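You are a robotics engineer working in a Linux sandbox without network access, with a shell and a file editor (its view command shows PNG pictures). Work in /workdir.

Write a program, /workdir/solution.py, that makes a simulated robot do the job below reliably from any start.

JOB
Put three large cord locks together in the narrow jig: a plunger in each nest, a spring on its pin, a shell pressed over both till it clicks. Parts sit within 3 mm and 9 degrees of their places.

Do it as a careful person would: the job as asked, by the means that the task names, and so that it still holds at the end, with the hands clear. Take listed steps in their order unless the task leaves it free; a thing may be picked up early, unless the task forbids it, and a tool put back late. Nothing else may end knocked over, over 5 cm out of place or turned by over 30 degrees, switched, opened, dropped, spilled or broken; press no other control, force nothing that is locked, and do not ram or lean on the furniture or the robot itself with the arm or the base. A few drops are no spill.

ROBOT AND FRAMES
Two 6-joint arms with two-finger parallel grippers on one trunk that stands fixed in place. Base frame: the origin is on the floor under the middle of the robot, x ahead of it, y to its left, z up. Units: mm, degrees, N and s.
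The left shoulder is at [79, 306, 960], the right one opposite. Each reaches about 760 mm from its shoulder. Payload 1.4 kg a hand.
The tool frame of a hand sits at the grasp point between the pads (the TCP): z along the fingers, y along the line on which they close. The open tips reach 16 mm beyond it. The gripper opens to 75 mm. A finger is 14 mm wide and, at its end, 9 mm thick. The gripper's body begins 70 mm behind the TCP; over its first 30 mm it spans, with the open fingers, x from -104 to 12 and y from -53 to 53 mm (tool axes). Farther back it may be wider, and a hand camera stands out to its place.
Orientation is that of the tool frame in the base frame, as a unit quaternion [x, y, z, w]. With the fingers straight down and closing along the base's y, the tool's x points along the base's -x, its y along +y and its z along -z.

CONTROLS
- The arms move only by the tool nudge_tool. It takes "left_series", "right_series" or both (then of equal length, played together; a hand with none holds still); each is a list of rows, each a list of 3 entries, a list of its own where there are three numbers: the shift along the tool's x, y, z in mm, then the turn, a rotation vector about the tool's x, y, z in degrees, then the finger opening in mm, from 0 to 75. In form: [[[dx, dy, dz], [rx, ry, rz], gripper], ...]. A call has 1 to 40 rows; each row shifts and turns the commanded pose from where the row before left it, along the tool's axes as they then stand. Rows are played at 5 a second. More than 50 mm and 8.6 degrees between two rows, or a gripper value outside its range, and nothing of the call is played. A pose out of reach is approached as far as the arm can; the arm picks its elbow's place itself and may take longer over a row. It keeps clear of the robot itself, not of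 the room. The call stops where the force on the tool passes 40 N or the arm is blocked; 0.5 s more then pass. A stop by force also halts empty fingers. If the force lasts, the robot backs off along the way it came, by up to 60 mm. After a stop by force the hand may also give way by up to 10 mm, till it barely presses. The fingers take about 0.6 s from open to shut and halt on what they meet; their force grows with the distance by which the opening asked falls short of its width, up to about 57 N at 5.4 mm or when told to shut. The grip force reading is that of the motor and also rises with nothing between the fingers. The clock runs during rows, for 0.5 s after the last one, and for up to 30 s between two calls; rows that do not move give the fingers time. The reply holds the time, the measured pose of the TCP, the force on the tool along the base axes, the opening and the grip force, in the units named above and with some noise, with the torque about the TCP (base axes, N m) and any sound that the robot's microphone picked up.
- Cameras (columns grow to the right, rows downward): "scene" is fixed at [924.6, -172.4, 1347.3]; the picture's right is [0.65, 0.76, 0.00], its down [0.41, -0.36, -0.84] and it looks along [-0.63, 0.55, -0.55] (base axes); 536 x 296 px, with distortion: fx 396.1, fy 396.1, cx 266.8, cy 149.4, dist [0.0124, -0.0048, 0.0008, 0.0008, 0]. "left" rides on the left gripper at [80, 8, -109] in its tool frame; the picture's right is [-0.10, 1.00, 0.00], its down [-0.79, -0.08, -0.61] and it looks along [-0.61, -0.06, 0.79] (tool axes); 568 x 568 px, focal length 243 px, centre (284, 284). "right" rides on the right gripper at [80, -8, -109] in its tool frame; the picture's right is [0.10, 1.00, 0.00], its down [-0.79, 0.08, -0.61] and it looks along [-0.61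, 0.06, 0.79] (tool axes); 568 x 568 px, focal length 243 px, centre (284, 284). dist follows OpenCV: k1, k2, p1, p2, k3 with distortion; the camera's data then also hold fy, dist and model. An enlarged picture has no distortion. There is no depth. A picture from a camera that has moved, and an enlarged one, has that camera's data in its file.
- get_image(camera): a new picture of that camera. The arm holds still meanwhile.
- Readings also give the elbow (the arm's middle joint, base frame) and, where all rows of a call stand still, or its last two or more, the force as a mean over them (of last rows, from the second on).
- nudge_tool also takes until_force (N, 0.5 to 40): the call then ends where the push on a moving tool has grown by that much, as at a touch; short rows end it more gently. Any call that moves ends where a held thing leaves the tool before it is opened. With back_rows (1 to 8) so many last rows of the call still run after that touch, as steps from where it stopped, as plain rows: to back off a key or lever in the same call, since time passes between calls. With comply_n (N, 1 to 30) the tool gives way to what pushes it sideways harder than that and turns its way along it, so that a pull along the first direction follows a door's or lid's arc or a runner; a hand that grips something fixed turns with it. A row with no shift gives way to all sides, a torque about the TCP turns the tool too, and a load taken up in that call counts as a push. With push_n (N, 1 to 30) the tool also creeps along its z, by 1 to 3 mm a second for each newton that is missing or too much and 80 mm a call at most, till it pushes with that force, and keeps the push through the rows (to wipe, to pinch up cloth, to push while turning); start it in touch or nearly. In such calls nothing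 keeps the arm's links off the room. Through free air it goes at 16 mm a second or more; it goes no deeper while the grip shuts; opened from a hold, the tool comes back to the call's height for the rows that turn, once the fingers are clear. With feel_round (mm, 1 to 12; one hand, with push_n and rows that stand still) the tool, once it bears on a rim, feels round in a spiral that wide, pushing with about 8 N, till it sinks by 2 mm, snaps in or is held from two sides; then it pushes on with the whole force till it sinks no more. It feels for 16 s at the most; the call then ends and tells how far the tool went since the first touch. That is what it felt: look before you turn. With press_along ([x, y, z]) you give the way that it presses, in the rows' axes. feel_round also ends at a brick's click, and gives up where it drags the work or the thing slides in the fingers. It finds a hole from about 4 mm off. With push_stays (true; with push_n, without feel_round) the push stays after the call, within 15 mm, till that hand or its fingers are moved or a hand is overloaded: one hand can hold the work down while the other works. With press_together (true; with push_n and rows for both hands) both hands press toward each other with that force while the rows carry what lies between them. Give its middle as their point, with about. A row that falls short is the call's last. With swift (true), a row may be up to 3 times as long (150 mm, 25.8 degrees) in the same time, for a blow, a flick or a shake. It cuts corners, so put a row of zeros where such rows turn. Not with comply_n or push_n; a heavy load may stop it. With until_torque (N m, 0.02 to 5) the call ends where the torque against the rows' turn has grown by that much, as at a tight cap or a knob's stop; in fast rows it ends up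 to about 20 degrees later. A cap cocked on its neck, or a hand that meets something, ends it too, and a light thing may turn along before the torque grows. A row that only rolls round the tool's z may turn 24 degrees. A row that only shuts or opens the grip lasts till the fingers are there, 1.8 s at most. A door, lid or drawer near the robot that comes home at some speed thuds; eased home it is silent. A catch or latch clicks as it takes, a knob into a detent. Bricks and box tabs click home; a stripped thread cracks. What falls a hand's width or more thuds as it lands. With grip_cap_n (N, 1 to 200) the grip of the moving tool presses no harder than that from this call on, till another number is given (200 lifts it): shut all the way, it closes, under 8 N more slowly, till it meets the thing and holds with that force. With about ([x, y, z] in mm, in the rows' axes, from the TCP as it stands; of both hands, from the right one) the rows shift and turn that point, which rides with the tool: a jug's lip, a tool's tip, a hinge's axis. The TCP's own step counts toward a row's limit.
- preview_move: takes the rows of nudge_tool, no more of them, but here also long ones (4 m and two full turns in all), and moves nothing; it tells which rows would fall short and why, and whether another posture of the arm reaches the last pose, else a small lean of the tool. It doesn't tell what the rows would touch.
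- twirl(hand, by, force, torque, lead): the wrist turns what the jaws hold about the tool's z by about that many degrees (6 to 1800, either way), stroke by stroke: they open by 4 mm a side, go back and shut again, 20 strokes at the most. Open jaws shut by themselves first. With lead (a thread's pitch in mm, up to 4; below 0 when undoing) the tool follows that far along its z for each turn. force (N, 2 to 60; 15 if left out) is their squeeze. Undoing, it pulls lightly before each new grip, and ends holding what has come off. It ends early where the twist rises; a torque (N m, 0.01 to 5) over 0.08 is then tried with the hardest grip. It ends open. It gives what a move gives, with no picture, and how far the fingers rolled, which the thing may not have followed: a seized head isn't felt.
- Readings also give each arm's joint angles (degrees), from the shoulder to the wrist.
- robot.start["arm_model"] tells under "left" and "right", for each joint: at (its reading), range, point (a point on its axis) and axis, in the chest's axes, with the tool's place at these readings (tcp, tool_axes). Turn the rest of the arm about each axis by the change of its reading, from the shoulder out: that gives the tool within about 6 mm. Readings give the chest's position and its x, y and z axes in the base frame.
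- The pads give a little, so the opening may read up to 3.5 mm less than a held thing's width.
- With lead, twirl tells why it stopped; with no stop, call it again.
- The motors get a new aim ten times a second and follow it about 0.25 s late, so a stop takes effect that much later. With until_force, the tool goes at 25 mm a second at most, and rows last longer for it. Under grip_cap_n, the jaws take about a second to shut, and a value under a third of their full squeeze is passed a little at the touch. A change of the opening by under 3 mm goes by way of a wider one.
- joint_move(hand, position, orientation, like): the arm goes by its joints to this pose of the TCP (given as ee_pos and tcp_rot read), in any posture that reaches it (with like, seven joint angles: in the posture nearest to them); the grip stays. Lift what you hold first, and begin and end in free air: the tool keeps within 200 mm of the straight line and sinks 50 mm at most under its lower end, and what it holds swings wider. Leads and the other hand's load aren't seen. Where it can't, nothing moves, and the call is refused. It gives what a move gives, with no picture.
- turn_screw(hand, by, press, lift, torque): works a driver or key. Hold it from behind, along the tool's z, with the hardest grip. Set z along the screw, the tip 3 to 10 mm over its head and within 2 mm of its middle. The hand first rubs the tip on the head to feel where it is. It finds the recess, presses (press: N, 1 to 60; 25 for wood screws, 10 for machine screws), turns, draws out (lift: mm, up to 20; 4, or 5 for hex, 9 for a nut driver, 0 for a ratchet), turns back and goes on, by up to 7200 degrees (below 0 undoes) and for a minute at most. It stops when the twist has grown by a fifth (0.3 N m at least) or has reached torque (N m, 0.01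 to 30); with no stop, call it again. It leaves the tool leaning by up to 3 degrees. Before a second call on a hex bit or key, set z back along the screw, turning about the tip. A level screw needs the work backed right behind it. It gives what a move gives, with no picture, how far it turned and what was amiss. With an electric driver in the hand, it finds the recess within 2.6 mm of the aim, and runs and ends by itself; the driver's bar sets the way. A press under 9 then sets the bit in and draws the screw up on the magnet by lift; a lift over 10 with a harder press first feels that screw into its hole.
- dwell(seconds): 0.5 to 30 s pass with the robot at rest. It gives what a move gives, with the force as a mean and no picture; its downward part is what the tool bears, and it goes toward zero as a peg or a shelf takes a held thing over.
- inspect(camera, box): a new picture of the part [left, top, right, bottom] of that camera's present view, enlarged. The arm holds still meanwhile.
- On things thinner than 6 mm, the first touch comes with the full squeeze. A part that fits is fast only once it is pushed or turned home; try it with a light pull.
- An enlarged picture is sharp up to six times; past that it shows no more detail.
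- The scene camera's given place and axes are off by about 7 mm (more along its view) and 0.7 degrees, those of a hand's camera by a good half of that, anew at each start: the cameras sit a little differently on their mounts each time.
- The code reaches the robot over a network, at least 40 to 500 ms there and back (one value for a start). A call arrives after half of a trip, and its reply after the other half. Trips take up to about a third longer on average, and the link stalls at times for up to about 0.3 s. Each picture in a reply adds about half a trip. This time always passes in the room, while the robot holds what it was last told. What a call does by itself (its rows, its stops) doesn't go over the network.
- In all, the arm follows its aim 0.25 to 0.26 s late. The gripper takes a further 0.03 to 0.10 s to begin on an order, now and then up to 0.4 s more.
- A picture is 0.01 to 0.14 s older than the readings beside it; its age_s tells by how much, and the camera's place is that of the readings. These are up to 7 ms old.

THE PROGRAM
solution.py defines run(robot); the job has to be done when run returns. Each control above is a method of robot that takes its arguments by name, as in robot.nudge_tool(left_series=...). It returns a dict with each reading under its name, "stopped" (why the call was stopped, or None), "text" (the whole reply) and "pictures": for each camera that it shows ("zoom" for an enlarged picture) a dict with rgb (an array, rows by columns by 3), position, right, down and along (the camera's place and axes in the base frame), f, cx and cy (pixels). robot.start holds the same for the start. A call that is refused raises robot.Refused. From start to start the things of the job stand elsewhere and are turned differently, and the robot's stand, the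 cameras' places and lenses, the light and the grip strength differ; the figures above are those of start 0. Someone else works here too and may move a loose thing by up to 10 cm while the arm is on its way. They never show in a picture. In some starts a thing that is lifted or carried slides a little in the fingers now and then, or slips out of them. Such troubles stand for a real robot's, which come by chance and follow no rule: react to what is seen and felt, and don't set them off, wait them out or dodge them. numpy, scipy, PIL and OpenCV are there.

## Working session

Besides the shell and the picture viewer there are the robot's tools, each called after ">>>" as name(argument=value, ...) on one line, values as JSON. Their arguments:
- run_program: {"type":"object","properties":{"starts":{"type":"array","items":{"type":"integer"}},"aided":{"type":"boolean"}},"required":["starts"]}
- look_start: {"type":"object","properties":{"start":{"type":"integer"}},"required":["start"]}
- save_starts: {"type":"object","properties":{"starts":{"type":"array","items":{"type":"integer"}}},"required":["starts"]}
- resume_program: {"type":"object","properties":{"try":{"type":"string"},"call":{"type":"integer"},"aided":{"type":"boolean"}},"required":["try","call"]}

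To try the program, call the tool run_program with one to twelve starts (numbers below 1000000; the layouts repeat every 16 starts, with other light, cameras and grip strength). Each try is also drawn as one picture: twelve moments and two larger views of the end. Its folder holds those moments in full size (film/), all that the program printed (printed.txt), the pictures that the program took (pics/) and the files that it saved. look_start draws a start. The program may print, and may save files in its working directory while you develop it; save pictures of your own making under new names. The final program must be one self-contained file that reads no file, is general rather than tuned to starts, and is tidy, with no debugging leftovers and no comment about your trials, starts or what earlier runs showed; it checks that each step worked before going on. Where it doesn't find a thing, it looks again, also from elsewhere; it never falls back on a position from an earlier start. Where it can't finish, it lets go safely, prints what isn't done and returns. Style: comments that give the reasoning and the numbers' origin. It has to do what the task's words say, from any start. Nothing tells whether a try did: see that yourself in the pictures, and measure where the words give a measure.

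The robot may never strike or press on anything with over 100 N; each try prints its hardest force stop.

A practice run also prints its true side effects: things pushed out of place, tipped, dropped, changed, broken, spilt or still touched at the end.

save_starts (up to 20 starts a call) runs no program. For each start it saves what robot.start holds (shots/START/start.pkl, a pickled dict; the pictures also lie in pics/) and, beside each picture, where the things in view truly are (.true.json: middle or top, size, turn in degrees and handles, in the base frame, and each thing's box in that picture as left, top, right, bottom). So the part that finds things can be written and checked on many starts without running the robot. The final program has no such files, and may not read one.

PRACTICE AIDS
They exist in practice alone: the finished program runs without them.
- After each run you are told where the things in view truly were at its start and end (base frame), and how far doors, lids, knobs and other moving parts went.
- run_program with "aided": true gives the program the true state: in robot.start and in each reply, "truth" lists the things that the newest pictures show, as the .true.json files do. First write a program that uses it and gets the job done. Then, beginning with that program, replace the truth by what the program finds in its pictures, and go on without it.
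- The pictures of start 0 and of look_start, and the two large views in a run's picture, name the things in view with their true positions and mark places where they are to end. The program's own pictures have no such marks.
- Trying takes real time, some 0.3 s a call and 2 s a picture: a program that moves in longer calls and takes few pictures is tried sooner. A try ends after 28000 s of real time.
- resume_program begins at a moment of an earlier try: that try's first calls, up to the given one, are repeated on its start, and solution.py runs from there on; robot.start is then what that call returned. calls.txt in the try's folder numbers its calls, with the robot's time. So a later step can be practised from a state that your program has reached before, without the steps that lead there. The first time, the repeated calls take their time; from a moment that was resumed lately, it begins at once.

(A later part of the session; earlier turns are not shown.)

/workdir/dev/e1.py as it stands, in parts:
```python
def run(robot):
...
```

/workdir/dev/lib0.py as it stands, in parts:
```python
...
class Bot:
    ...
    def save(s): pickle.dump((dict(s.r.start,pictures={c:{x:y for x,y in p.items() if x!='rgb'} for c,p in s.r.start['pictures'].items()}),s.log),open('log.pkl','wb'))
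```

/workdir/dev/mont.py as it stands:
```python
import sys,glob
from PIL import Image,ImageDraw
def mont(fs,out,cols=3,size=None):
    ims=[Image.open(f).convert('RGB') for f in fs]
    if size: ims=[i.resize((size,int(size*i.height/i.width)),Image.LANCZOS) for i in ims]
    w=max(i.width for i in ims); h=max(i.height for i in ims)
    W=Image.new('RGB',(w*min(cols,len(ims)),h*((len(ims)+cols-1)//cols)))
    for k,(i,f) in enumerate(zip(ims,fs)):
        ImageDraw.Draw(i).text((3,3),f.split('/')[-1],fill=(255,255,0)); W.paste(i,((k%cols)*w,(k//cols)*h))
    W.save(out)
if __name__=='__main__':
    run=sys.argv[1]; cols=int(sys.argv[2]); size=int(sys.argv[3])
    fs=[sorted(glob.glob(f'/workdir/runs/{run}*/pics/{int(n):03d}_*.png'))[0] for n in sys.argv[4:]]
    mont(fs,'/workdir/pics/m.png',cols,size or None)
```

View /workdir/pics/m.png

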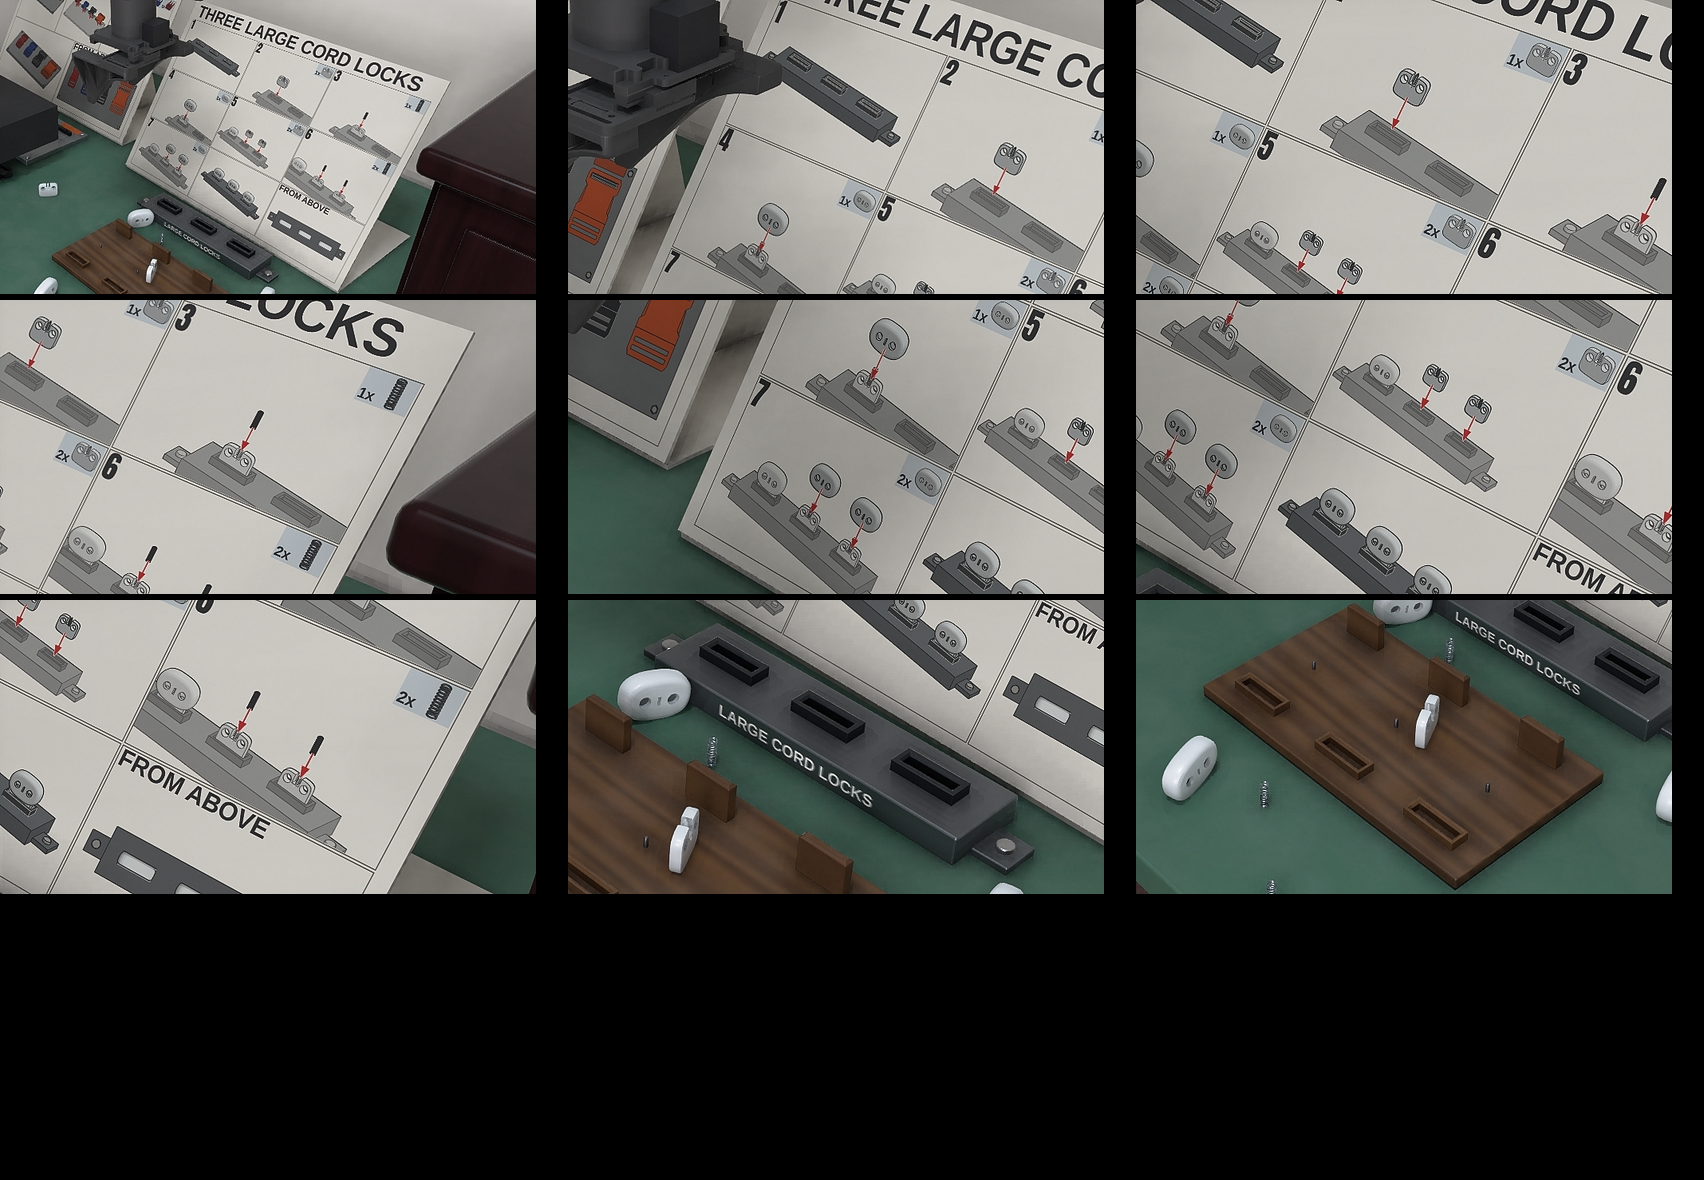

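```bash
cd /workdir; head -12 runs/004_start0/calls.txt; python3 dev/mont.py 004 3 0 2 3 9 10 15 16
```

```text
1 1.7 s nudge_tool
2 1.8 s get_image
3 1.9 s inspect
4 3.7 s nudge_tool
5 3.8 s get_image
6 4.0 s inspect
7 5.8 s nudge_tool
8 5.9 s get_image
9 6.0 s inspect
10 7.9 s nudge_tool
11 8.0 s get_image
12 8.1 s inspect
```

View /workdir/pics/m.png

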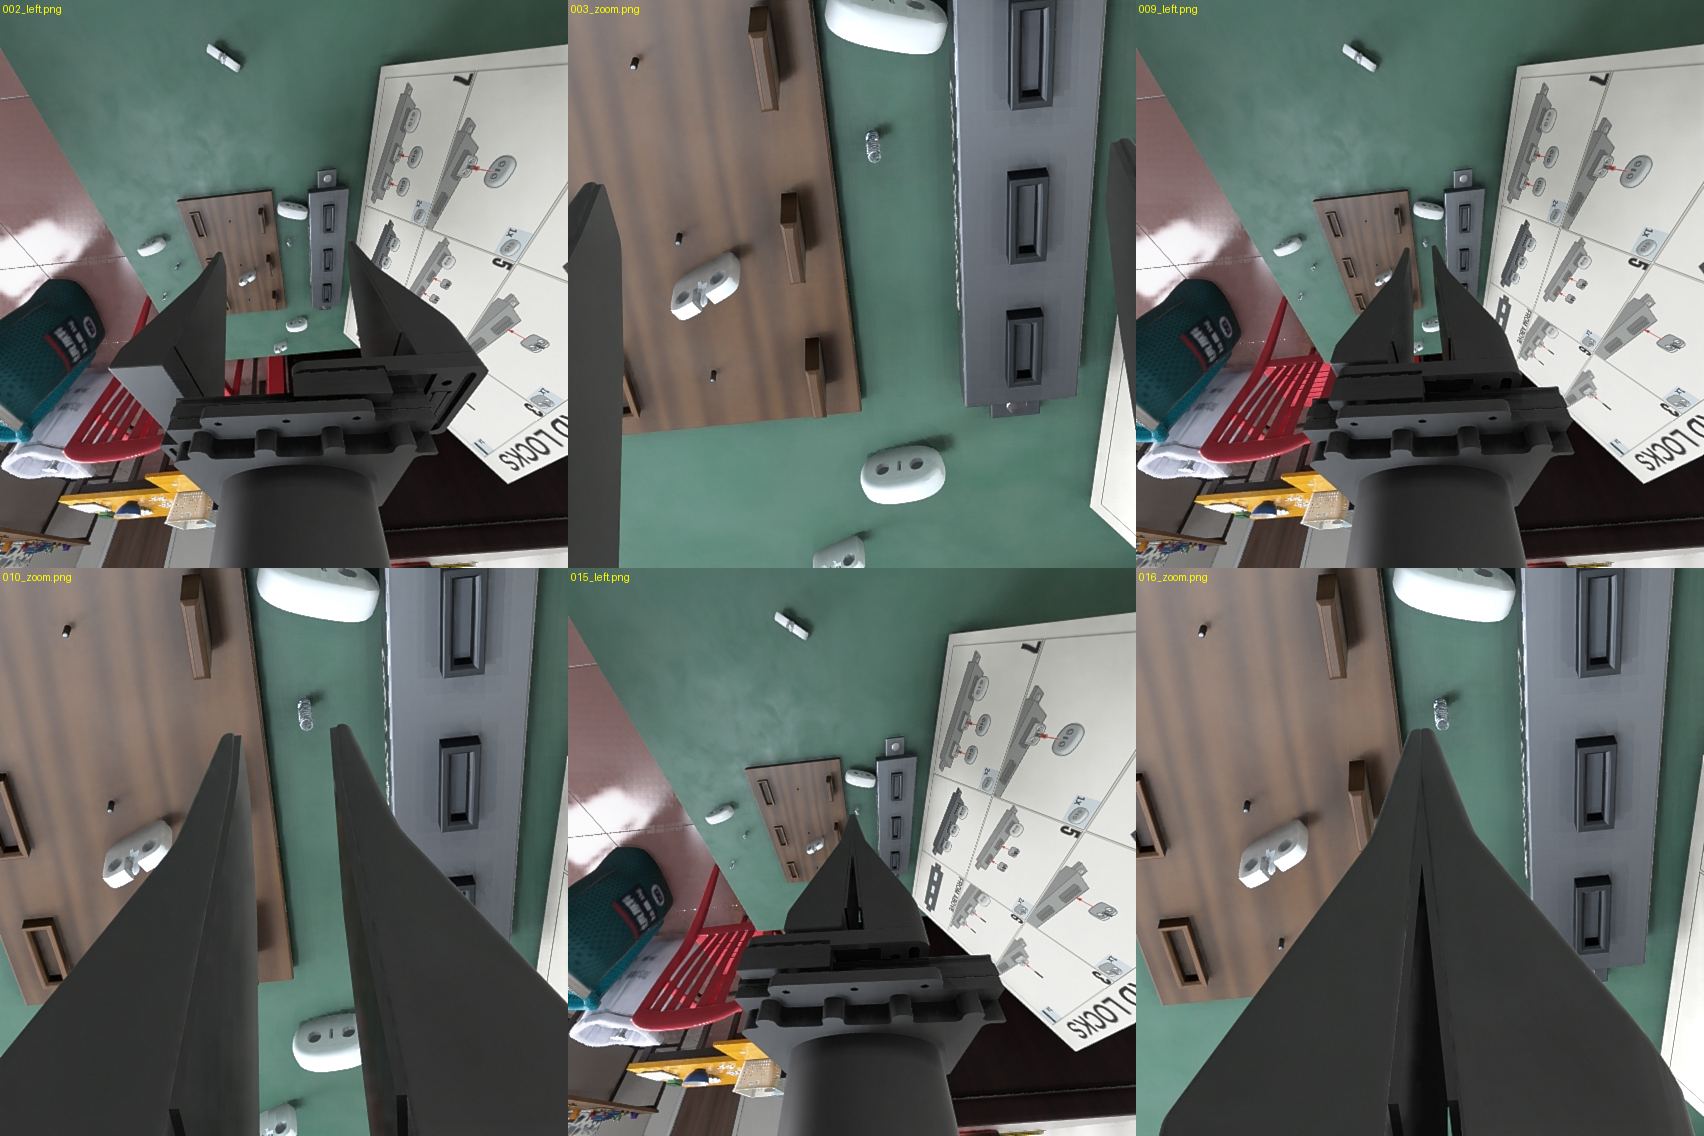

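```bash
cd /workdir; python3 dev/mont.py 004 3 0 23 31 40 56 64 72 88 96 114
```

```text
(no output)
```

View /workdir/pics/m.png

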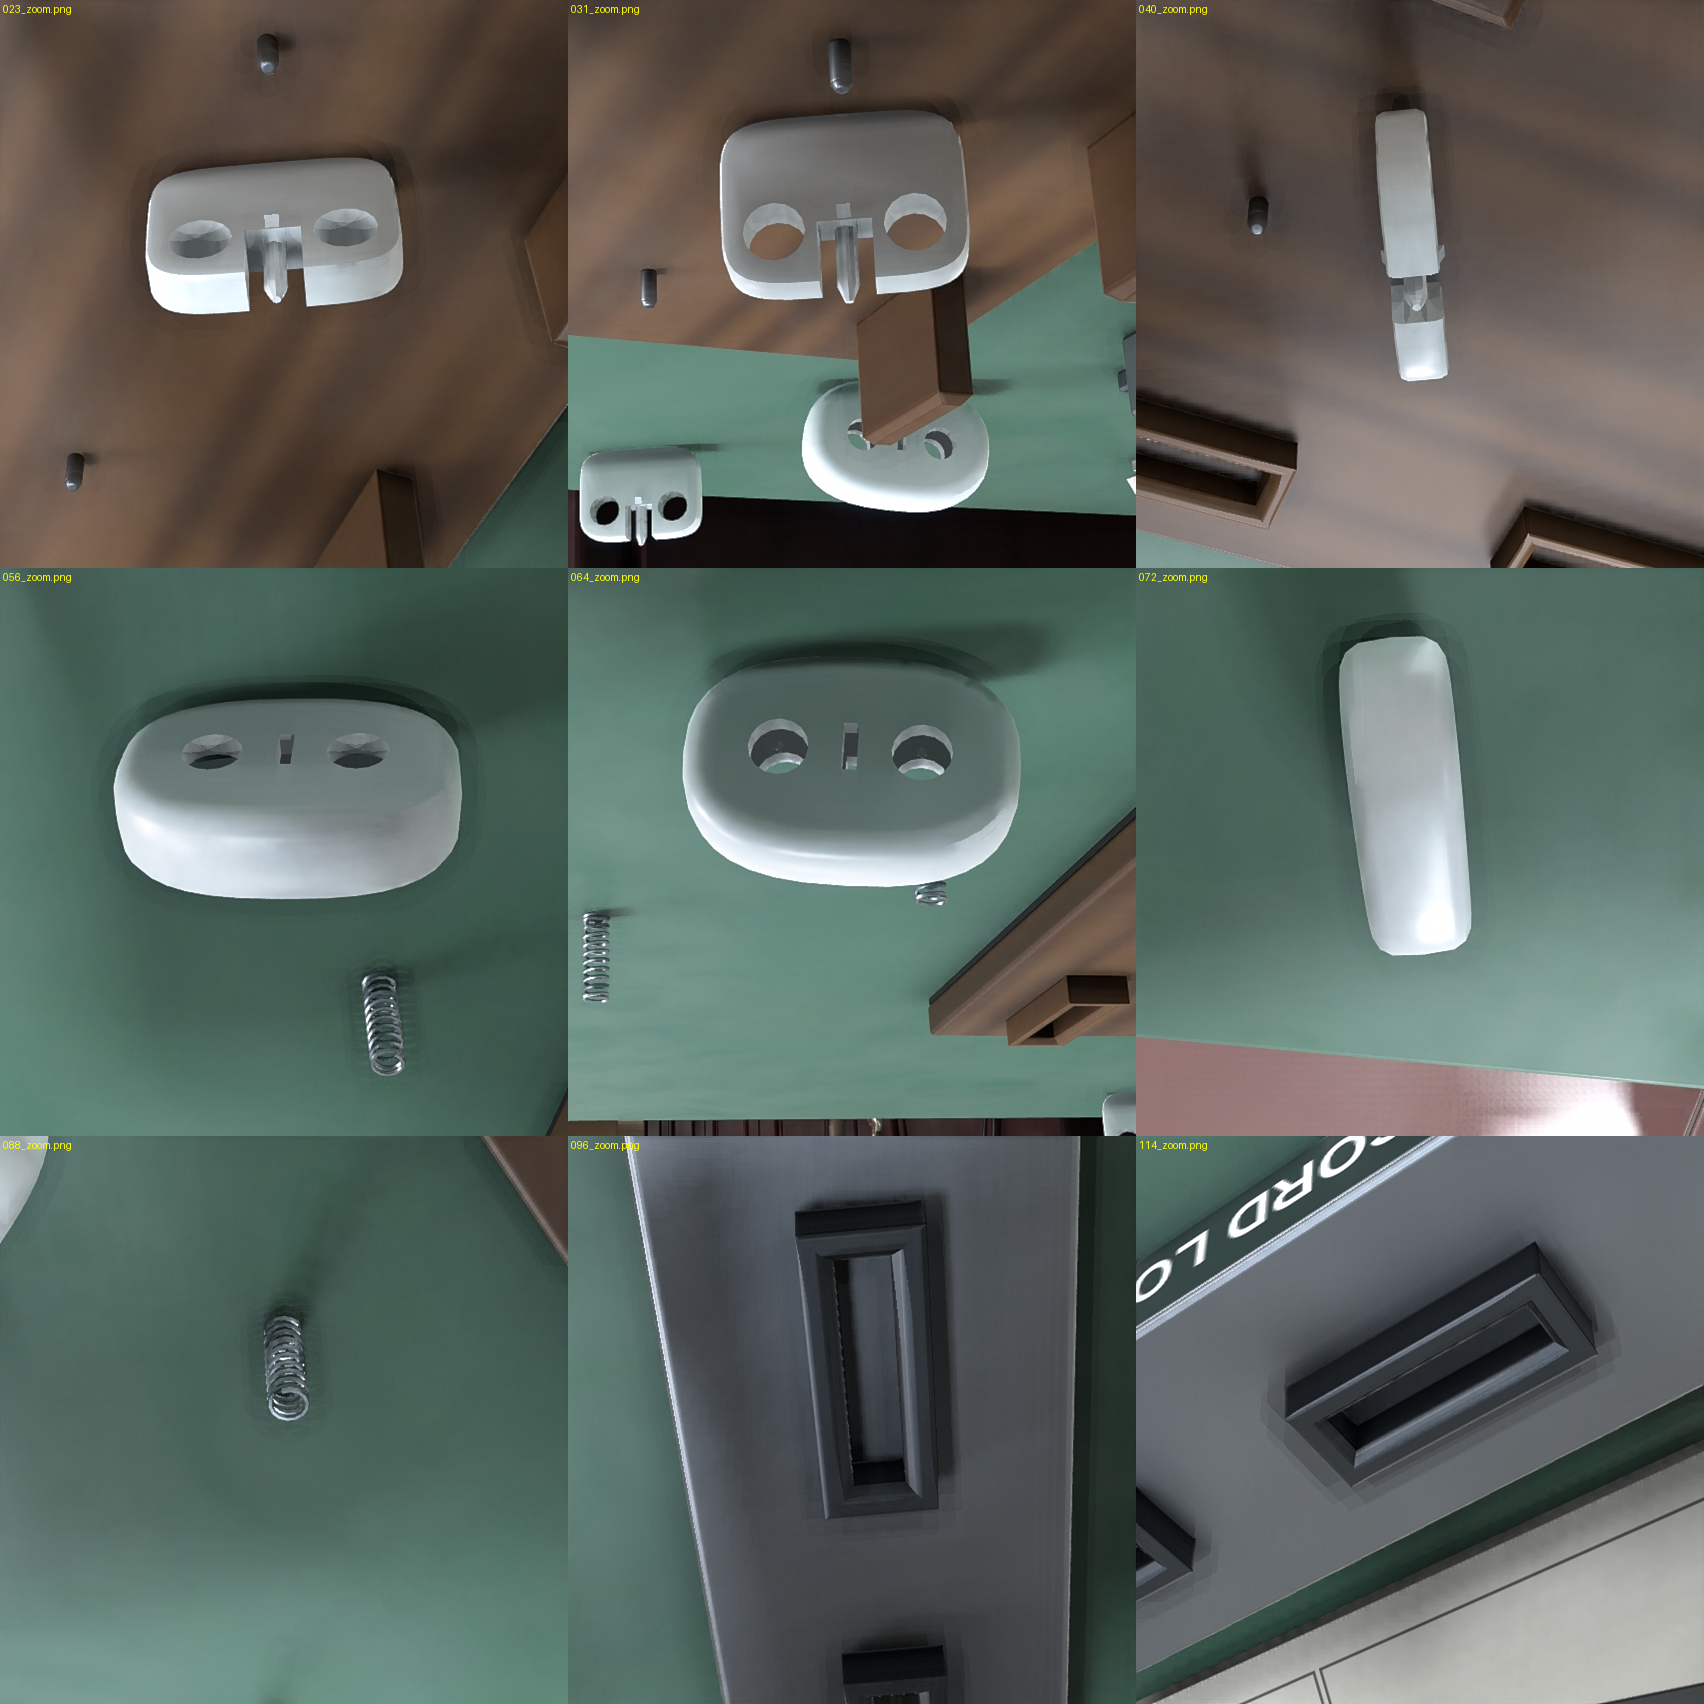

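```bash
cd /workdir; python3 dev/mont.py 004 3 0 97 98 106 115 116 113;  python3 - <<'E'
import cv2,numpy as np
im=cv2.imread('/workdir/pics/m.png'); im=(255*(im/255.)**0.65).astype(np.uint8); cv2.imwrite('/workdir/pics/m.png',im)
E
for n in 097 098 106 115 116; do cat runs/004_start0/pics/${n}_zoom.json; echo; done
```

```text
{"position": [371.6, 467.1, 918.3], "right": [0.0984, 0.9951, -0.0002], "down": [0.7889, -0.0778, 0.6097], "along": [0.6067, -0.0602, -0.7927], "f": 729.3, "cx": 276.5, "cy": 375.7, "age_s": 0.043}
{"position": [371.6, 467.1, 918.3], "right": [0.0984, 0.9951, -0.0003], "down": [0.7889, -0.0778, 0.6097], "along": [0.6067, -0.0603, -0.7926], "f": 412.7, "cx": 280.6, "cy": 335.0, "age_s": 0.016}
{"position": [394.1, 468.6, 996.4], "right": [0.1118, 0.9934, -0.0252], "down": [0.8534, -0.083, 0.5146], "along": [0.5091, -0.0791, -0.8571], "f": 725.4, "cx": 269.1, "cy": 475.3, "age_s": 0.016}
{"position": [397.0, 362.4, 915.4], "right": [-0.8145, 0.5799, 0.0172], "down": [0.3979, 0.5368, 0.744], "along": [0.4222, 0.6128, -0.6679], "f": 729.3, "cx": 279.5, "cy": 414.7, "age_s": 0.015}
{"position": [397.0, 362.4, 915.4], "right": [-0.8145, 0.5799, 0.0172], "down": [0.3979, 0.5368, 0.744], "along": [0.4222, 0.6128, -0.6679], "f": 412.7, "cx": 280.6, "cy": 357.1, "age_s": 0.032}
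```

View /workdir/pics/m.png

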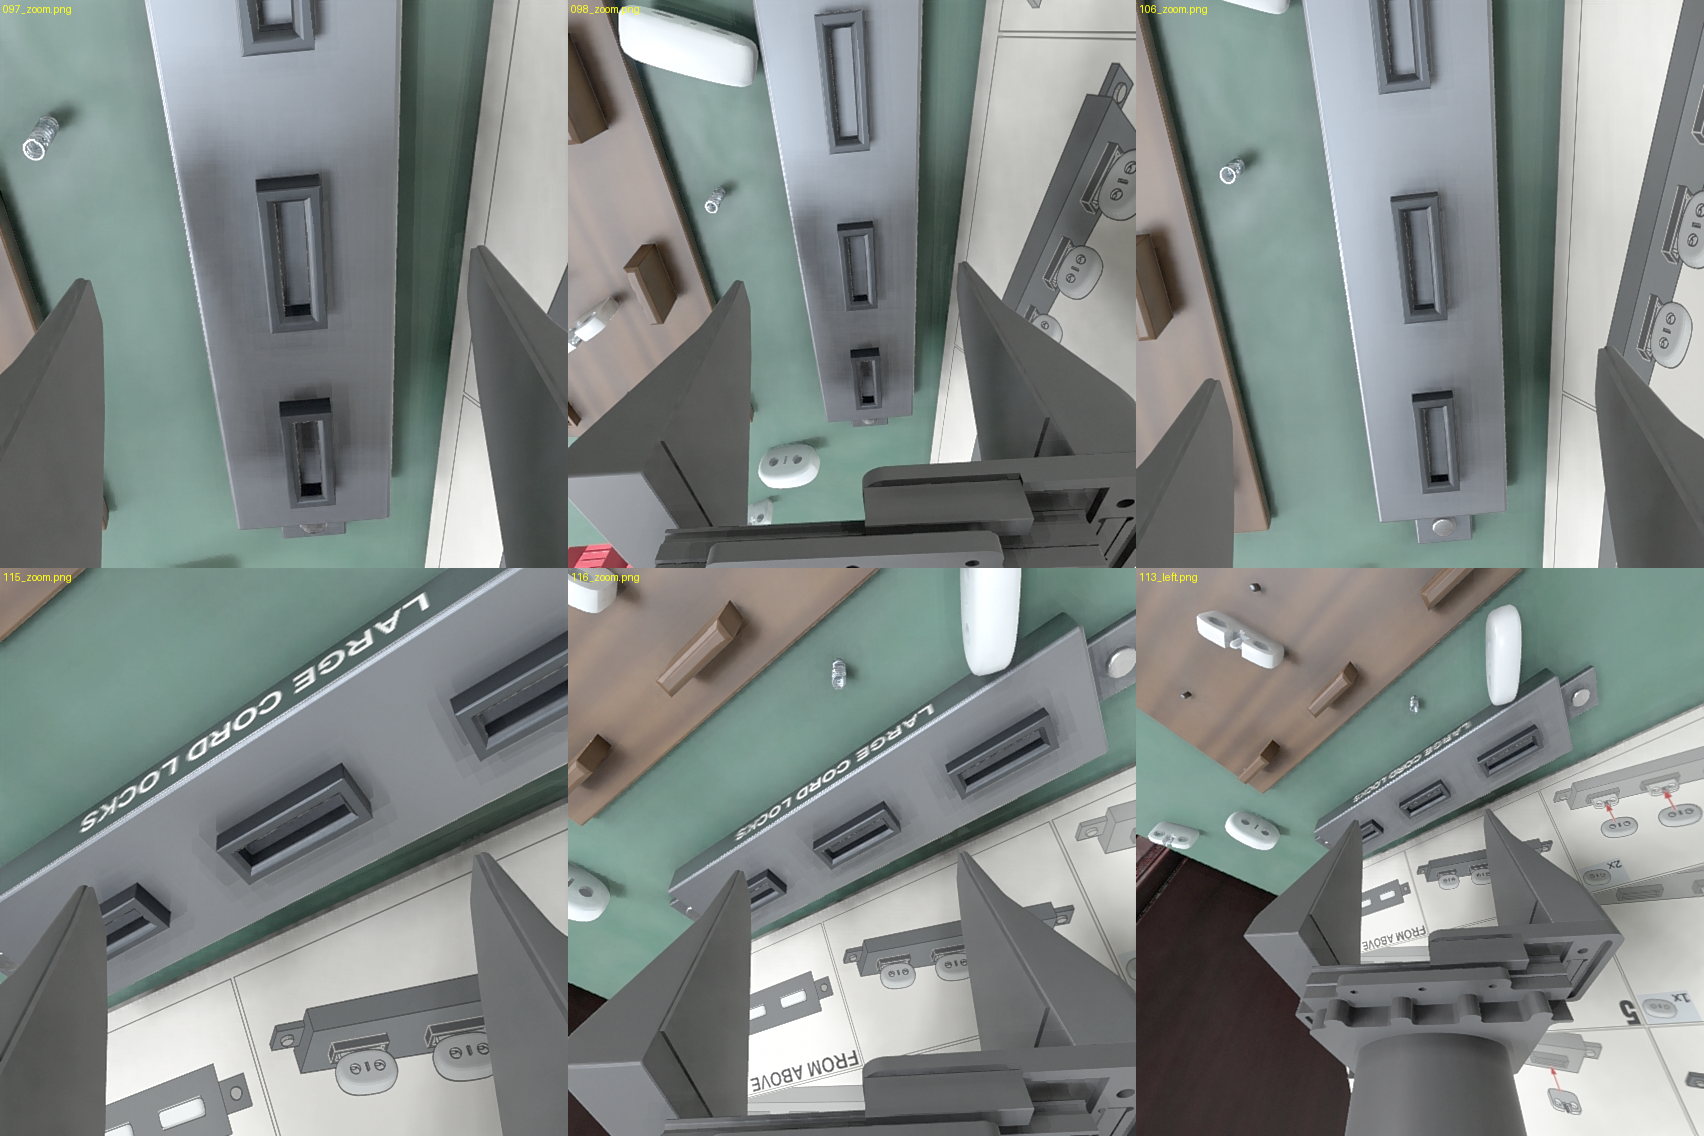

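```bash
cd /workdir/dev; cat > p1_geom.py <<'E'
import cv2
import numpy as np
from scipy.optimize import least_squares
from scipy.spatial import ConvexHull
from scipy.spatial.transform import Rotation

# ----------------------------------------------------------------------------
# Geometry. Poses are 4 x 4 matrices, lengths mm, angles radians unless named deg.
# ----------------------------------------------------------------------------
X, Y, Z = np.eye(3)
DEG = np.pi / 180


def norm(v):
    return float(np.linalg.norm(v))


def unit(v):
    v = np.asarray(v, float)
    return v / np.maximum(np.linalg.norm(v, axis=-1, keepdims=True), 1e-12)


def rot(v):
    """Rotation matrix of a rotation vector."""
    return cv2.Rodrigues(np.array(v, float))[0]


def rotvec(R):
    return Rotation.from_matrix(R).as_rotvec()


def pose(R=None, p=(0, 0, 0)):
    T = np.eye(4)
    if R is not None:
        T[:3, :3] = R
    T[:3, 3] = p
    return T


def shift(*p):
    return pose(None, p[0] if len(p) == 1 else p)


def inv(T):
    return pose(T[:3, :3].T, -T[:3, :3].T @ T[:3, 3])


def apply(T, points):
    return np.asarray(points, float) @ T[:3, :3].T + T[:3, 3]


def nudged(T, d):
    """T shifted by d[:3] and turned about its own origin by d[3:], in the outer axes."""
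    return pose(rot(d[3:]) @ T[:3, :3], T[:3, 3] + d[:3])


def gap(A, B):
    """The d for which nudged(B, d) is A."""
    return np.r_[A[:3, 3] - B[:3, 3], rotvec(A[:3, :3] @ B[:3, :3].T)]


def skew(v):
    return np.array([[0, -v[2], v[1]], [v[2], 0, -v[0]], [-v[1], v[0], 0.0]])


def angle(a, b):
    return float(np.arccos(np.clip(unit(a) @ unit(b), -1, 1)))


def swing(a, b):
    """The least rotation that takes direction a to direction b."""
    return rot(unit(np.cross(a, b)) * angle(a, b))


def heading(v):
    return float(np.arctan2(v[1], v[0]))


def box(x, y, z):
    """Corners of a box; each side is a (low, high) pair or a half width."""
    sides = [s if np.ndim(s) else (-s, s) for s in (x, y, z)]
    return np.array([[a, b, c] for a in sides[0] for b in sides[1] for c in sides[2]], float)


E
cat > p2_shape.py <<'E'
class Shape:
    """What a thing looks like: its edges, and the convex solids that can hide edges."""

    def __init__(self):
        self.edges = np.zeros((0, 4, 3))      # two ends and the normals of the two faces
        self.sharp = np.zeros(0, bool)        # seen also where both faces look at the camera
        self.bright = np.zeros(0, bool)       # as an outline, brighter than what is behind it
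        self.owner = np.zeros(0, int)         # the solid that cannot hide this edge
        self.solids = []
        self.cuts = []                        # boxes cut out of the first solid's edges
        self.corners = np.zeros((0, 3))

    def _add(self, edges, sharp, bright, owner):
        n = len(edges)
        self.edges = np.concatenate([self.edges, edges])
        self.sharp = np.r_[self.sharp, np.broadcast_to(sharp, n)]
        self.bright = np.r_[self.bright, np.full(n, bright)]
        self.owner = np.r_[self.owner, np.full(n, owner)]

    def solid(self, points, edges=True, hides=True, crease=50, bright=False):
        points = np.asarray(points, float)
        hull = ConvexHull(points)
        self.corners = np.r_[self.corners, points[hull.vertices]]
        if hides:
            self.solids.append(np.unique(hull.equations.round(5), axis=0))
        if edges:
            face, side = np.nonzero(hull.neighbors > np.arange(len(hull.neighbors))[:, None])
            n0, n1 = hull.equations[face, :3], hull.equations[hull.neighbors[face, side], :3]
            ends = [points[hull.simplices[face, (side + k) % 3]] for k in (1, 2)]
            cos = (n0 * n1).sum(1)
            real = cos < 0.99999
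            self._add(np.stack([*ends, n0, n1], 1)[real], cos[real] < np.cos(crease * DEG),
                      bright, len(self.solids) - 1 if hides else -1)
        return self

    def line(self, points, facing, owner=-1):
        """A sharp edge along a polyline, seen from the side that `facing` points to."""
        p = np.asarray(points, float)
        n = np.broadcast_to(unit(facing), p[1:].shape)
        self._add(np.stack([p[:-1], p[1:], n, n], 1), True, False, owner)
        return self

    def hides(self, points, eye, margin=-0.15, owner=None):
        """Which points lie behind or inside a solid (grown by margin), seen from eye."""
        hidden = np.zeros(len(points), bool)
        for k, planes in enumerate(self.solids):
            at_point = points @ planes[:, :3].T + planes[:, 3] - margin
            at_eye = planes[:, :3] @ eye + planes[:, 3] - margin
            with np.errstate(divide='ignore', invalid='ignore'):
                t = at_point / (at_point - at_eye)
            enter = np.where(at_point > 0, np.where(at_eye > 0, 2, t), 0).max(1)
            leave = np.where((at_point <= 0) & (at_eye > 0), t, 1).min(1)
            hidden |= (enter < leave) & (True if owner is None else owner != k)
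        return hidden

    def samples(self, eye, step):
        """Points on the edges seen from eye, with directions and outward normals (or zeros)."""
        a, b, n0, n1 = self.edges.transpose(1, 0, 2)
        sight = unit(eye - (a + b) / 2)
        f0, f1 = (n0 * sight).sum(1), (n1 * sight).sum(1)
        outline = f0 * f1 < 0
        # A crease next to a face that is seen nearly edge-on cannot be told from the outline.
        seen = outline | (self.sharp & (np.minimum(f0, f1) > 0.12))
        a, d = a[seen], (b - a)[seen]
        ends = np.cumsum(np.linalg.norm(np.cross(d, sight[seen]), axis=1))
        at = np.arange(step / 2, ends[-1] if len(ends) else 0, step)
        i = np.searchsorted(ends, at)
        starts = np.r_[0, ends][i]
        points = a[i] + d[i] * ((at - starts) / (ends[i] - starts))[:, None]
        out = ((n0 + n1) * (outline & self.bright)[:, None])[seen][i]
        owner = self.owner[seen][i]
        keep = ~self.hides(points, eye, owner=owner)
        for low, high in self.cuts:
            keep &= ~((points > low) & (points < high)).all(1)
        return points[keep], unit(d[i])[keep], out[keep]


E
cat > p4_fit.py <<'E'
# ----------------------------------------------------------------------------
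# Pictures, and the fit of shapes to the edges in them.
# ----------------------------------------------------------------------------
class Node:
    """A pose to be found: a prior pose and its information matrix (None: it is given)."""

    def __init__(self, T, shape=None, mm=None, deg=None, info=None):
        self.T, self.prior, self.shape, self.info = T.copy(), T.copy(), shape, info
        if mm is not None:
            self.info = np.diag(1 / np.r_[np.broadcast_to(mm, 3), np.broadcast_to(deg, 3) * DEG] ** 2)
        self.cov = np.zeros((6, 6))


class View:
    """One picture. `cam` is the Node of the camera's pose (x right, y down, z along)."""

    def __init__(self, picture, cam=None, blockers=()):
        self.rgb = picture['rgb']
        self.f, self.c = picture['f'], np.array([picture['cx'], picture['cy']]) - 0.5
        self.k1 = picture['dist'][0] if 'dist' in picture else 0.0
        self.size = np.array(self.rgb.shape[1::-1])
        axes = np.c_[picture['right'], picture['down'], picture['along']]
        self.read = pose(Rotation.from_matrix(axes).as_matrix(), picture['position'])
        self.cam = cam or Node(self.read)
        self.blockers = list(blockers)        # (shape, pose in the camera's frame): own fingers
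        # The square root evens out the grain and brings up the edges of the dark jig.
        self.tone = cv2.GaussianBlur(np.sqrt(self.rgb.astype(np.float32) * 255 + 800), (0, 0), 0.7)

    def project(self, points):
        p = apply(inv(self.cam.T), points)
        xy = p[..., :2] / np.maximum(p[..., 2:], 1.0)
        return xy * (1 + self.k1 * (xy ** 2).sum(-1, keepdims=True)) * self.f + self.c

    def rays(self, pixels):
        xy = (np.asarray(pixels, float) - self.c) / self.f
        xy = xy / (1 + self.k1 * (xy ** 2).sum(-1, keepdims=True))
        return unit(np.concatenate([xy, np.ones_like(xy[..., :1])], -1)) @ self.cam.T[:3, :3].T

    def on_level(self, pixels, z):
        eye, d = self.cam.T[:3, 3], self.rays(pixels)
        return eye + d * ((z - eye[2]) / np.minimum(d[..., 2:], -0.02))

    def scale(self, point):
        """Pixels per mm at a point."""
        return self.f / max(apply(inv(self.cam.T), point)[2], 30.0)

    def inside(self, pixels, border=2):
        return ((pixels > border) & (pixels < self.size - 1 - border)).all(-1)

    def sample(self, image, pixels):
        p = pixels.astype(np.float32)
        return cv2.remap(image, p[..., 0], p[..., 1], cv2.INTER_LINEAR, borderMode=cv2.BORDER_REPLICATE)

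    def blocked(self, points, others=(), margin=0.3):
        hidden = np.zeros(len(points), bool)
        things = [(o.shape, o.T, -0.15) for o in others]
        for shape, T, m in things + [(s, self.cam.T @ T, margin) for s, T in self.blockers]:
            back = inv(T)
            hidden |= shape.hides(apply(back, points), apply(back, self.cam.T[:3, 3]), m)
        return hidden


class Probe:
    """The picture's edge strength across each visible edge point of a body in a view."""

    def __init__(self, view, body, others, reach, step=5.0):
        self.view, self.body = view, body
        eye = view.cam.T[:3, 3]
        step = max(step / view.scale(body.T[:3, 3]), 0.25)
        p, d, out = body.shape.samples(apply(inv(body.T), eye), step)
        p, d, out = apply(body.T, p), d @ body.T[:3, :3].T, out @ body.T[:3, :3].T
        keep = view.inside(view.project(p)) & ((p - eye) @ view.cam.T[:3, 2] > 20)
        self.whole = int(keep.sum())
        keep[keep] = ~view.blocked(p[keep], [o for o in others if o is not body])
        p, d, out = p[keep], d[keep], out[keep]
        self.n, self.points = len(p), p
        if self.n < 3:
            self.n = 0
            return
        self.uv = view.project(p)
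        along = unit(view.project(p + 0.1 * d) - self.uv)
        self.across = along[:, ::-1] * [1, -1]
        # How the point moves across its edge, in pixels, per mm that it moves in space.
        pull = np.stack([((view.project(p + 0.01 * e) - self.uv) * self.across).sum(1) * 100
                         for e in (X, Y, Z)], 1)
        self.by_body = np.c_[pull, np.cross(p - body.T[:3, 3], pull)]
        self.by_cam = -np.c_[pull, np.cross(p - eye, pull)]
        self.offsets = np.arange(-reach, reach + 0.1, 0.5 if reach < 8 else 1.0)
        grid = self.uv[:, None] + self.across[:, None] * self.offsets[None, :, None]
        slope = sum(view.sample(view.tone, grid + s * 0.75 * self.across[:, None] + t * along[:, None]) * s
                    for s in (-1, 1) for t in (-1.5, 0, 1.5)) / 3
        strength = np.linalg.norm(slope, axis=2) / np.sqrt(3)
        side = np.sign(((np.cross(d, unit(p - eye)) * out).sum(1))
                       * (np.cross(d, unit(p - eye)) * pull).sum(1))
        strength[slope.sum(2) * side[:, None] > 0] *= 0.35
        # Only ridges count, each at its own sub-pixel place.
        left, mid, right = strength[:, :-2], strength[:, 1:-1], strength[:, 2:]
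        ridge = (mid >= left) & (mid > right)
        fine = 0.5 * (left - right) / np.minimum(left - 2 * mid + right, -1e-6)
        self.places = self.offsets[1:-1] + np.clip(fine, -0.5, 0.5) * (self.offsets[1] - self.offsets[0])
        # Grain gives slopes of 1 to 2 levels; from about 8 on an edge is certain.
        self.weights = np.where(ridge, mid ** 3 / (mid ** 3 + 6.0 ** 3) * (1 + mid / 60), 0.0)

    def pull(self, moved, blur):
        """Per point: where the edge is expected, given the points have moved so, and how surely."""
        w = self.weights * np.exp(-0.5 * ((self.places - moved[:, None]) / blur) ** 2)
        total = w.sum(1)
        return (w * self.places).sum(1) / (total + 1e-9), total / (total + 0.25)

    def support(self, blur=1.0):
        """The share of the points that lie on an edge of the picture."""
        return float(np.minimum(self.pull(np.zeros(self.n), blur)[1] * 1.25, 1).mean()) if self.n else 0.0


def fit(pairs, others=(), blurs=(8, 4, 2, 1), step=5.0):
    """Move the free nodes till the shapes lie on the pictures' edges. pairs: (view, body).

    Each round probes the pictures anew and pulls every edge point toward the ridges within
    about `blur` pixels. Returns the last probes, taken at the result.
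    """
    bodies = list({id(b): b for b in [b for _, b in pairs] + list(others)}.values())
    nodes = list({id(n): n for v, b in pairs for n in (v.cam, b) if n.info is not None}.values())
    slot = {id(n): slice(6 * k, 6 * k + 6) for k, n in enumerate(nodes)}
    size = 6 * len(nodes)
    for blur in blurs if nodes else ():
        probes = [p for p in (Probe(v, b, bodies, 2.5 * blur + 2, step) for v, b in pairs) if p.n]
        H0, g0, rows = np.zeros((size, size)), np.zeros(size), []
        for n in nodes:
            H0[slot[id(n)], slot[id(n)]] = n.info
            g0[slot[id(n)]] = n.info @ gap(n.prior, n.T)
        for p in probes:
            rows.append(np.zeros((p.n, size)))
            for n, part in ((p.body, p.by_body), (p.view.cam, p.by_cam)):
                if n.info is not None:
                    rows[-1][:, slot[id(n)]] = part
        d, H = np.zeros(size), H0
        for _ in range(8):
            H, g = H0.copy(), g0.copy()
            for p, J in zip(probes, rows):
                target, sure = p.pull(J @ d, blur)
                # Neighbouring points share their errors: each counts as good to 2 pixels only.
                JW = J.T * (sure / max(2.0, blur) ** 2)
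                H += JW @ J
                g += JW @ target
            d = np.linalg.solve(H, g)
        cov = np.linalg.inv(H)
        for n in nodes:
            n.T, n.cov = nudged(n.T, d[slot[id(n)]]), cov[slot[id(n)], slot[id(n)]]
    return [Probe(v, b, bodies, 4, step) for v, b in pairs]


E
cat > tools.py <<'E'
import json,glob,pickle,os,sys
from PIL import Image
def loadpic(run,n,cam=None):
    if isinstance(run,str) and run.startswith('shots'): f=f'/workdir/{run}/pics/000_{cam}.png'
    else: f=sorted(glob.glob(f'/workdir/runs/{run}*/pics/{n:03d}_{cam or "*"}.png'))[0]
    p=json.load(open(f[:-4]+'.json')); p['rgb']=np.array(Image.open(f).convert('RGB')); return p
def draw(view,bodies,up=1,gamma=0.7,step=5,crop=None):
    im=(255*(view.rgb/255.)**gamma).astype(np.uint8); im=cv2.resize(im,None,fx=up,fy=up,interpolation=cv2.INTER_CUBIC)
    for b in bodies:
        p=Probe(view,b,bodies,4,step)
        if not p.n: continue
        s=p.pull(np.zeros(p.n),1.0)[1]
        for (u,v),k in zip(p.uv,s):
            cv2.circle(im,(int(round(((u+.5)*up-.5)*8)),int(round(((v+.5)*up-.5)*8))),6,(255,255,0) if k>.5 else (255,0,0),-1,cv2.LINE_AA,3)
    if crop is not None: im=im[crop[1]*up:crop[3]*up,crop[0]*up:crop[2]*up]
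    return im
def sheet(ims,cols=3,out='/workdir/pics/m.png',size=None):
    if size: ims=[cv2.resize(i,(size,int(size*i.shape[0]/i.shape[1])),interpolation=cv2.INTER_AREA) for i in ims]
    w=max(i.shape[1] for i in ims); h=max(i.shape[0] for i in ims)
    W=np.zeros((h*((len(ims)+cols-1)//cols),w*min(cols,len(ims)),3),np.uint8)
    for k,i in enumerate(ims):
        if i.ndim==2: i=np.dstack([i]*3)
        W[(k//cols)*h:(k//cols)*h+i.shape[0],(k%cols)*w:(k%cols)*w+i.shape[1]]=i
    Image.fromarray(W).save(out)
np.set_printoptions(precision=2,suppress=True,linewidth=170)
E
cat > env.py <<'E'
import glob as _g
for _f in sorted(_g.glob('/workdir/dev/p[0-9]*_*.py'))+['/workdir/dev/tools.py']:
    exec(compile(open(_f).read(),_f,'exec'))
E
cat > t1.py <<'E'
from env import *
v=View(loadpic('002',8))
print(v.on_level([387,266],740))
for z in (756,758,760): print(z,v.on_level([[87,69],[387,240],[449,195],[145,23]],z).round(1).tolist())
print(v.on_level([[323,160],[378,190],[401,174],[224,105],[275,133],[132,53]],765))
print(v.on_level([[433,270],[467,245],[440,245]],744))
v=View(loadpic('002',9))
print(v.on_level([[68,88],[319,279],[467,176]],749),v.on_level([[319,289]],740))
print('pins',v.on_level([[178,69],[260,127],[351,192]],749))
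print('tabs',v.on_level([[211,28],[245,50],[293,86],[330,108],[382,142],[422,167]],749))
print('slots',v.on_level([[99,82],[138,109],[153,99],[179,140],[221,172],[237,161],[268,207],[314,240],[331,228]],754))
E
python3 t1.py
```

```text
[556.98 446.15 740.  ]
756 [[351.6, 436.5, 756.0], [554.7, 445.6, 756.0], [553.9, 498.5, 756.0], [340.7, 495.7, 756.0]]
758 [[353.5, 434.5, 758.0], [555.9, 443.5, 758.0], [555.1, 496.3, 758.0], [342.7, 493.4, 758.0]]
760 [[355.5, 432.4, 760.0], [557.2, 441.4, 760.0], [556.4, 494.0, 760.0], [344.7, 491.1, 760.0]]
[[499.27 462.46 765.  ]
 [533.38 464.23 765.  ]
 [533.09 483.76 765.  ]
 [433.22 459.77 765.  ]
 [467.75 461.41 765.  ]
 [365.91 457.68 765.  ]]
[[576.3  457.04 744.  ]
 [576.22 485.79 744.  ]
 [567.23 475.4  744.  ]]
[[343.82 264.37 749.  ]
 [562.2  266.93 749.  ]
 [563.45 393.13 749.  ]] [[561.83 268.17 740.  ]]
pins [[375.64 330.73 749.  ]
 [451.46 330.98 749.  ]
 [527.49 330.83 749.  ]]
tabs [[357.42 377.22 749.  ]
 [389.88 377.82 749.  ]
 [436.99 375.05 749.  ]
 [467.47 377.1  749.  ]
 [510.24 377.71 749.  ]
 [540.83 378.93 749.  ]]
slots [[356.95 279.45 754.  ]
 [393.4  281.08 754.  ]
 [392.26 294.52 754.  ]
 [431.66 281.12 754.  ]
 [468.95 281.01 754.  ]
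 [468.26 294.8  754.  ]
 [507.91 281.36 754.  ]
 [543.29 282.39 754.  ]
 [543.13 296.45 754.  ]]
```

```bash
cd /workdir/dev; cat >> tools.py <<'E'
from scipy.spatial import cKDTree
def calib(pairs,P,free,blurs=(4,3,2,1.5,1,1),others=(),sig=2.0,verbose=True):
    """bodies have .make(P)->Shape"""
    bodies=list({id(b):b for b in [b for _,b in pairs]+list(others)}.values())
    nodes=list({id(n):n for v,b in pairs for n in (v.cam,b) if n.info is not None}.values())
    slot={id(n):slice(6*k,6*k+6) for k,n in enumerate(nodes)}; N=6*len(nodes); size=N+len(free); P0=dict(P)
    for blur in blurs:
        makers={b.make for b in bodies}
        base={m:m(P) for m in makers}
        for b in bodies: b.shape=base[b.make]
        eps=0.05
        pert={m:[m(dict(P,**{k:P[k]+eps})) for k in free] for m in makers}
        probes=[p for p in (Probe(v,b,bodies,2.5*blur+2,4) for v,b in pairs) if p.n]
        H0,g0,rows=np.zeros((size,size)),np.zeros(size),[]
        for n in nodes: H0[slot[id(n)],slot[id(n)]]=n.info; g0[slot[id(n)]]=n.info@gap(n.prior,n.T)
        for k,name in enumerate(free): H0[N+k,N+k]=1/sig**2; g0[N+k]=(P0[name]-P[name])/sig**2
        for p in probes:
            J=np.zeros((p.n,size))
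            for n,part in((p.body,p.by_body),(p.view.cam,p.by_cam)):
                if n.info is not None: J[:,slot[id(n)]]=part
            bi=inv(p.body.T); eye=apply(bi,p.view.cam.T[:3,3]); loc=apply(bi,p.points); pl=p.by_body[:,:3]@p.body.T[:3,:3]
            for k,s in enumerate(pert[p.body.make]):
                if s.edges.shape==p.body.shape.edges.shape and np.allclose(s.edges,p.body.shape.edges): continue
                a,b,n0,n1=s.edges.transpose(1,0,2); sight=unit(eye-(a+b)/2); f0,f1=(n0*sight).sum(1),(n1*sight).sum(1)
                seen=(f0*f1<0)|(s.sharp&(np.minimum(f0,f1)>0.1)); a=a[seen]; d=b[seen]-a
                t=np.clip(((loc[:,None]-a)*d).sum(2)/(d*d).sum(1),0,1); q=a+t[...,None]*d-loc[:,None]
                dist=np.linalg.norm(q,axis=2); j=dist.argmin(1); q=q[np.arange(p.n),j]
                J[:,N+k]=np.where(dist.min(1)<1.5,np.clip((q*pl).sum(1)/eps,-3*np.linalg.norm(pl,axis=1),3*np.linalg.norm(pl,axis=1)),0)
            rows.append(J)
        d=np.zeros(size)
        for _ in range(8):
            H,g=H0.copy(),g0.copy()
            for p,J in zip(probes,rows):
                t,s=p.pull(J@d,blur); JW=J.T*(s/max(2.,blur)**2); H+=JW@J; g+=JW@t
            d=np.linalg.solve(H,g)
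        for n in nodes: n.T=nudged(n.T,d[slot[id(n)]])
        for k,name in enumerate(free): P[name]+=d[N+k]
    sd=np.sqrt(np.diag(np.linalg.inv(H)))[N:]
    for b in bodies: b.shape=b.make(P)
    if verbose:
        print(' '.join(f'{k}={P[k]:.2f}({s:.2f})' for k,s in zip(free,sd)))
        print('support',[round(Probe(v,b,bodies,4).support(),2) for v,b in pairs])
def body(make,P,T,**k):
    b=Node(T,make(P),**k); b.make=make; return b
def showgap(A,B):
    d=gap(A,B); return f'{d[:3].round(1)} {(d[3:]/DEG).round(2)}'
E
cat > cal1.py <<'E'
from env import *
def rect(a,b,z,x=0,y=0): return [[x-a,y-b,z],[x+a,y-b,z],[x+a,y+b,z],[x-a,y+b,z],[x-a,y-b,z]]
def frame(s,x,y,z0,z1,oa,ob,ta,tb,ia,ib,zi):
    s.solid(box((x-oa,x+oa),(y-ob,y+ob),(z0,z1)),hides=False)
    for g in(-1,1):
        s.solid(np.r_[box((x-oa,x+oa),(y+g*ib,y+g*ob),(z0,zi)),box((x-oa,x+oa),(y+g*tb,y+g*ob),(z0,z1))],edges=False)
        s.solid(np.r_[box((x+g*ia,x+g*oa),(y-ob,y+ob),(z0,zi)),box((x+g*ta,x+g*oa),(y-ob,y+ob),(z0,z1))],edges=False)
    s.line(rect(ta,tb,z1,x,y),Z); s.line(rect(ia,ib,zi,x,y),Z)
def mboard(P):
    s=Shape().solid(box(P['bl'],P['bw'],(0,P['bh'])))
    for k in(-1,0,1):
        x=k*P['bp']
        s.solid(box((x-P['tl'],x+P['tl']),(P['ty']-P['tw'],P['ty']+P['tw']),(P['bh'],P['th'])))
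        s.solid(box((x-P['sl'],x+P['sl']),(P['sy']-P['sw'],P['sy']+P['sw']),(P['bh'],P['sh'])))
    return s
def mjig(P):
    s=Shape().solid(box(P['jl'],P['jw'],(0,P['jh'])))
    for g in(-1,1): s.solid(box((g*P['jl'],g*P['el']),P['ew'],(0,P['eh'])))
    for k in(-1,0,1): frame(s,k*P['np'],0,P['jh'],P['nh'],P['oa'],P['ob'],P['ta'],P['tb'],P['ia'],P['ib'],P['ih'])
    return s
P=dict(bl=110,bw=64,bh=9,bp=76,tl=15.5,ty=48,tw=3,th=31,sl=18.3,sy=-42,sw=6.3,sh=14.5,jl=106,jw=27,jh=20,el=128,ew=13,eh=4,np=67.5,nh=27,oa=19.5,ob=7,ta=17,tb=4.7,ia=16,ib=3.5,ih=25.5)
if __name__=='__main__':
    board=body(mboard,P,shift(462,328,740)); jig=body(mjig,P,pose(rot(Z*2*DEG),[460,465,740]),mm=[10,10,.001],deg=[.001,.001,4])
    sc=[View(loadpic('002',n)) for n in(8,9,1)]; cam=Node(sc[0].read,mm=10,deg=1)
    for v in sc: v.cam=cam
    fit([(v,board) for v in sc],blurs=(25,16,8,4,2)); print(showgap(cam.T,sc[0].read))
    fit([(v,b) for v in sc for b in(board,jig)],blurs=(12,8,4,2)); print(jig.T)
    calib([(v,b) for v in sc for b in(board,jig)],P,[k for k in P if k not in('bl','bw')]); print(jig.T)
    sheet([draw(v,[board,jig],2) for v in sc[:2]],1)
    pickle.dump((P,jig.T,cam.T),open('c1.pkl','wb'))
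E
time python3 cal1.py
```

```text
[-1.1 -6.9 14.8] [-0.5  -0.76 -0.8 ]
[[  1.    -0.01  -0.   464.53]
 [  0.01   1.     0.   467.68]
 [  0.    -0.     1.   740.  ]
 [  0.     0.     0.     1.  ]]
bh=2.55(0.28) bp=73.85(0.18) tl=14.29(0.13) ty=46.35(0.22) tw=2.80(0.11) th=25.00(0.35) sl=15.27(0.35) sy=-39.25(0.27) sw=3.38(0.15) sh=6.18(0.45) jl=102.25(0.23) jw=24.97(0.12) jh=16.13(0.18) el=125.11(0.37) ew=8.68(0.27) eh=2.10(0.31) np=66.34(0.19) nh=24.95(0.20) oa=19.37(0.18) ob=5.63(0.12) ta=17.30(0.27) tb=5.18(0.15) ia=15.36(0.33) ib=2.88(0.16) ih=22.75(0.22)
support [0.93, 0.94, 0.95, 0.98, 0.97, 0.9]
[[  1.    -0.    -0.   465.9 ]
 [  0.     1.     0.   457.98]
 [  0.    -0.     1.   740.  ]
 [  0.     0.     0.     1.  ]]
real	0m10.116s
user	0m10.103s
sys	0m0.398s
```

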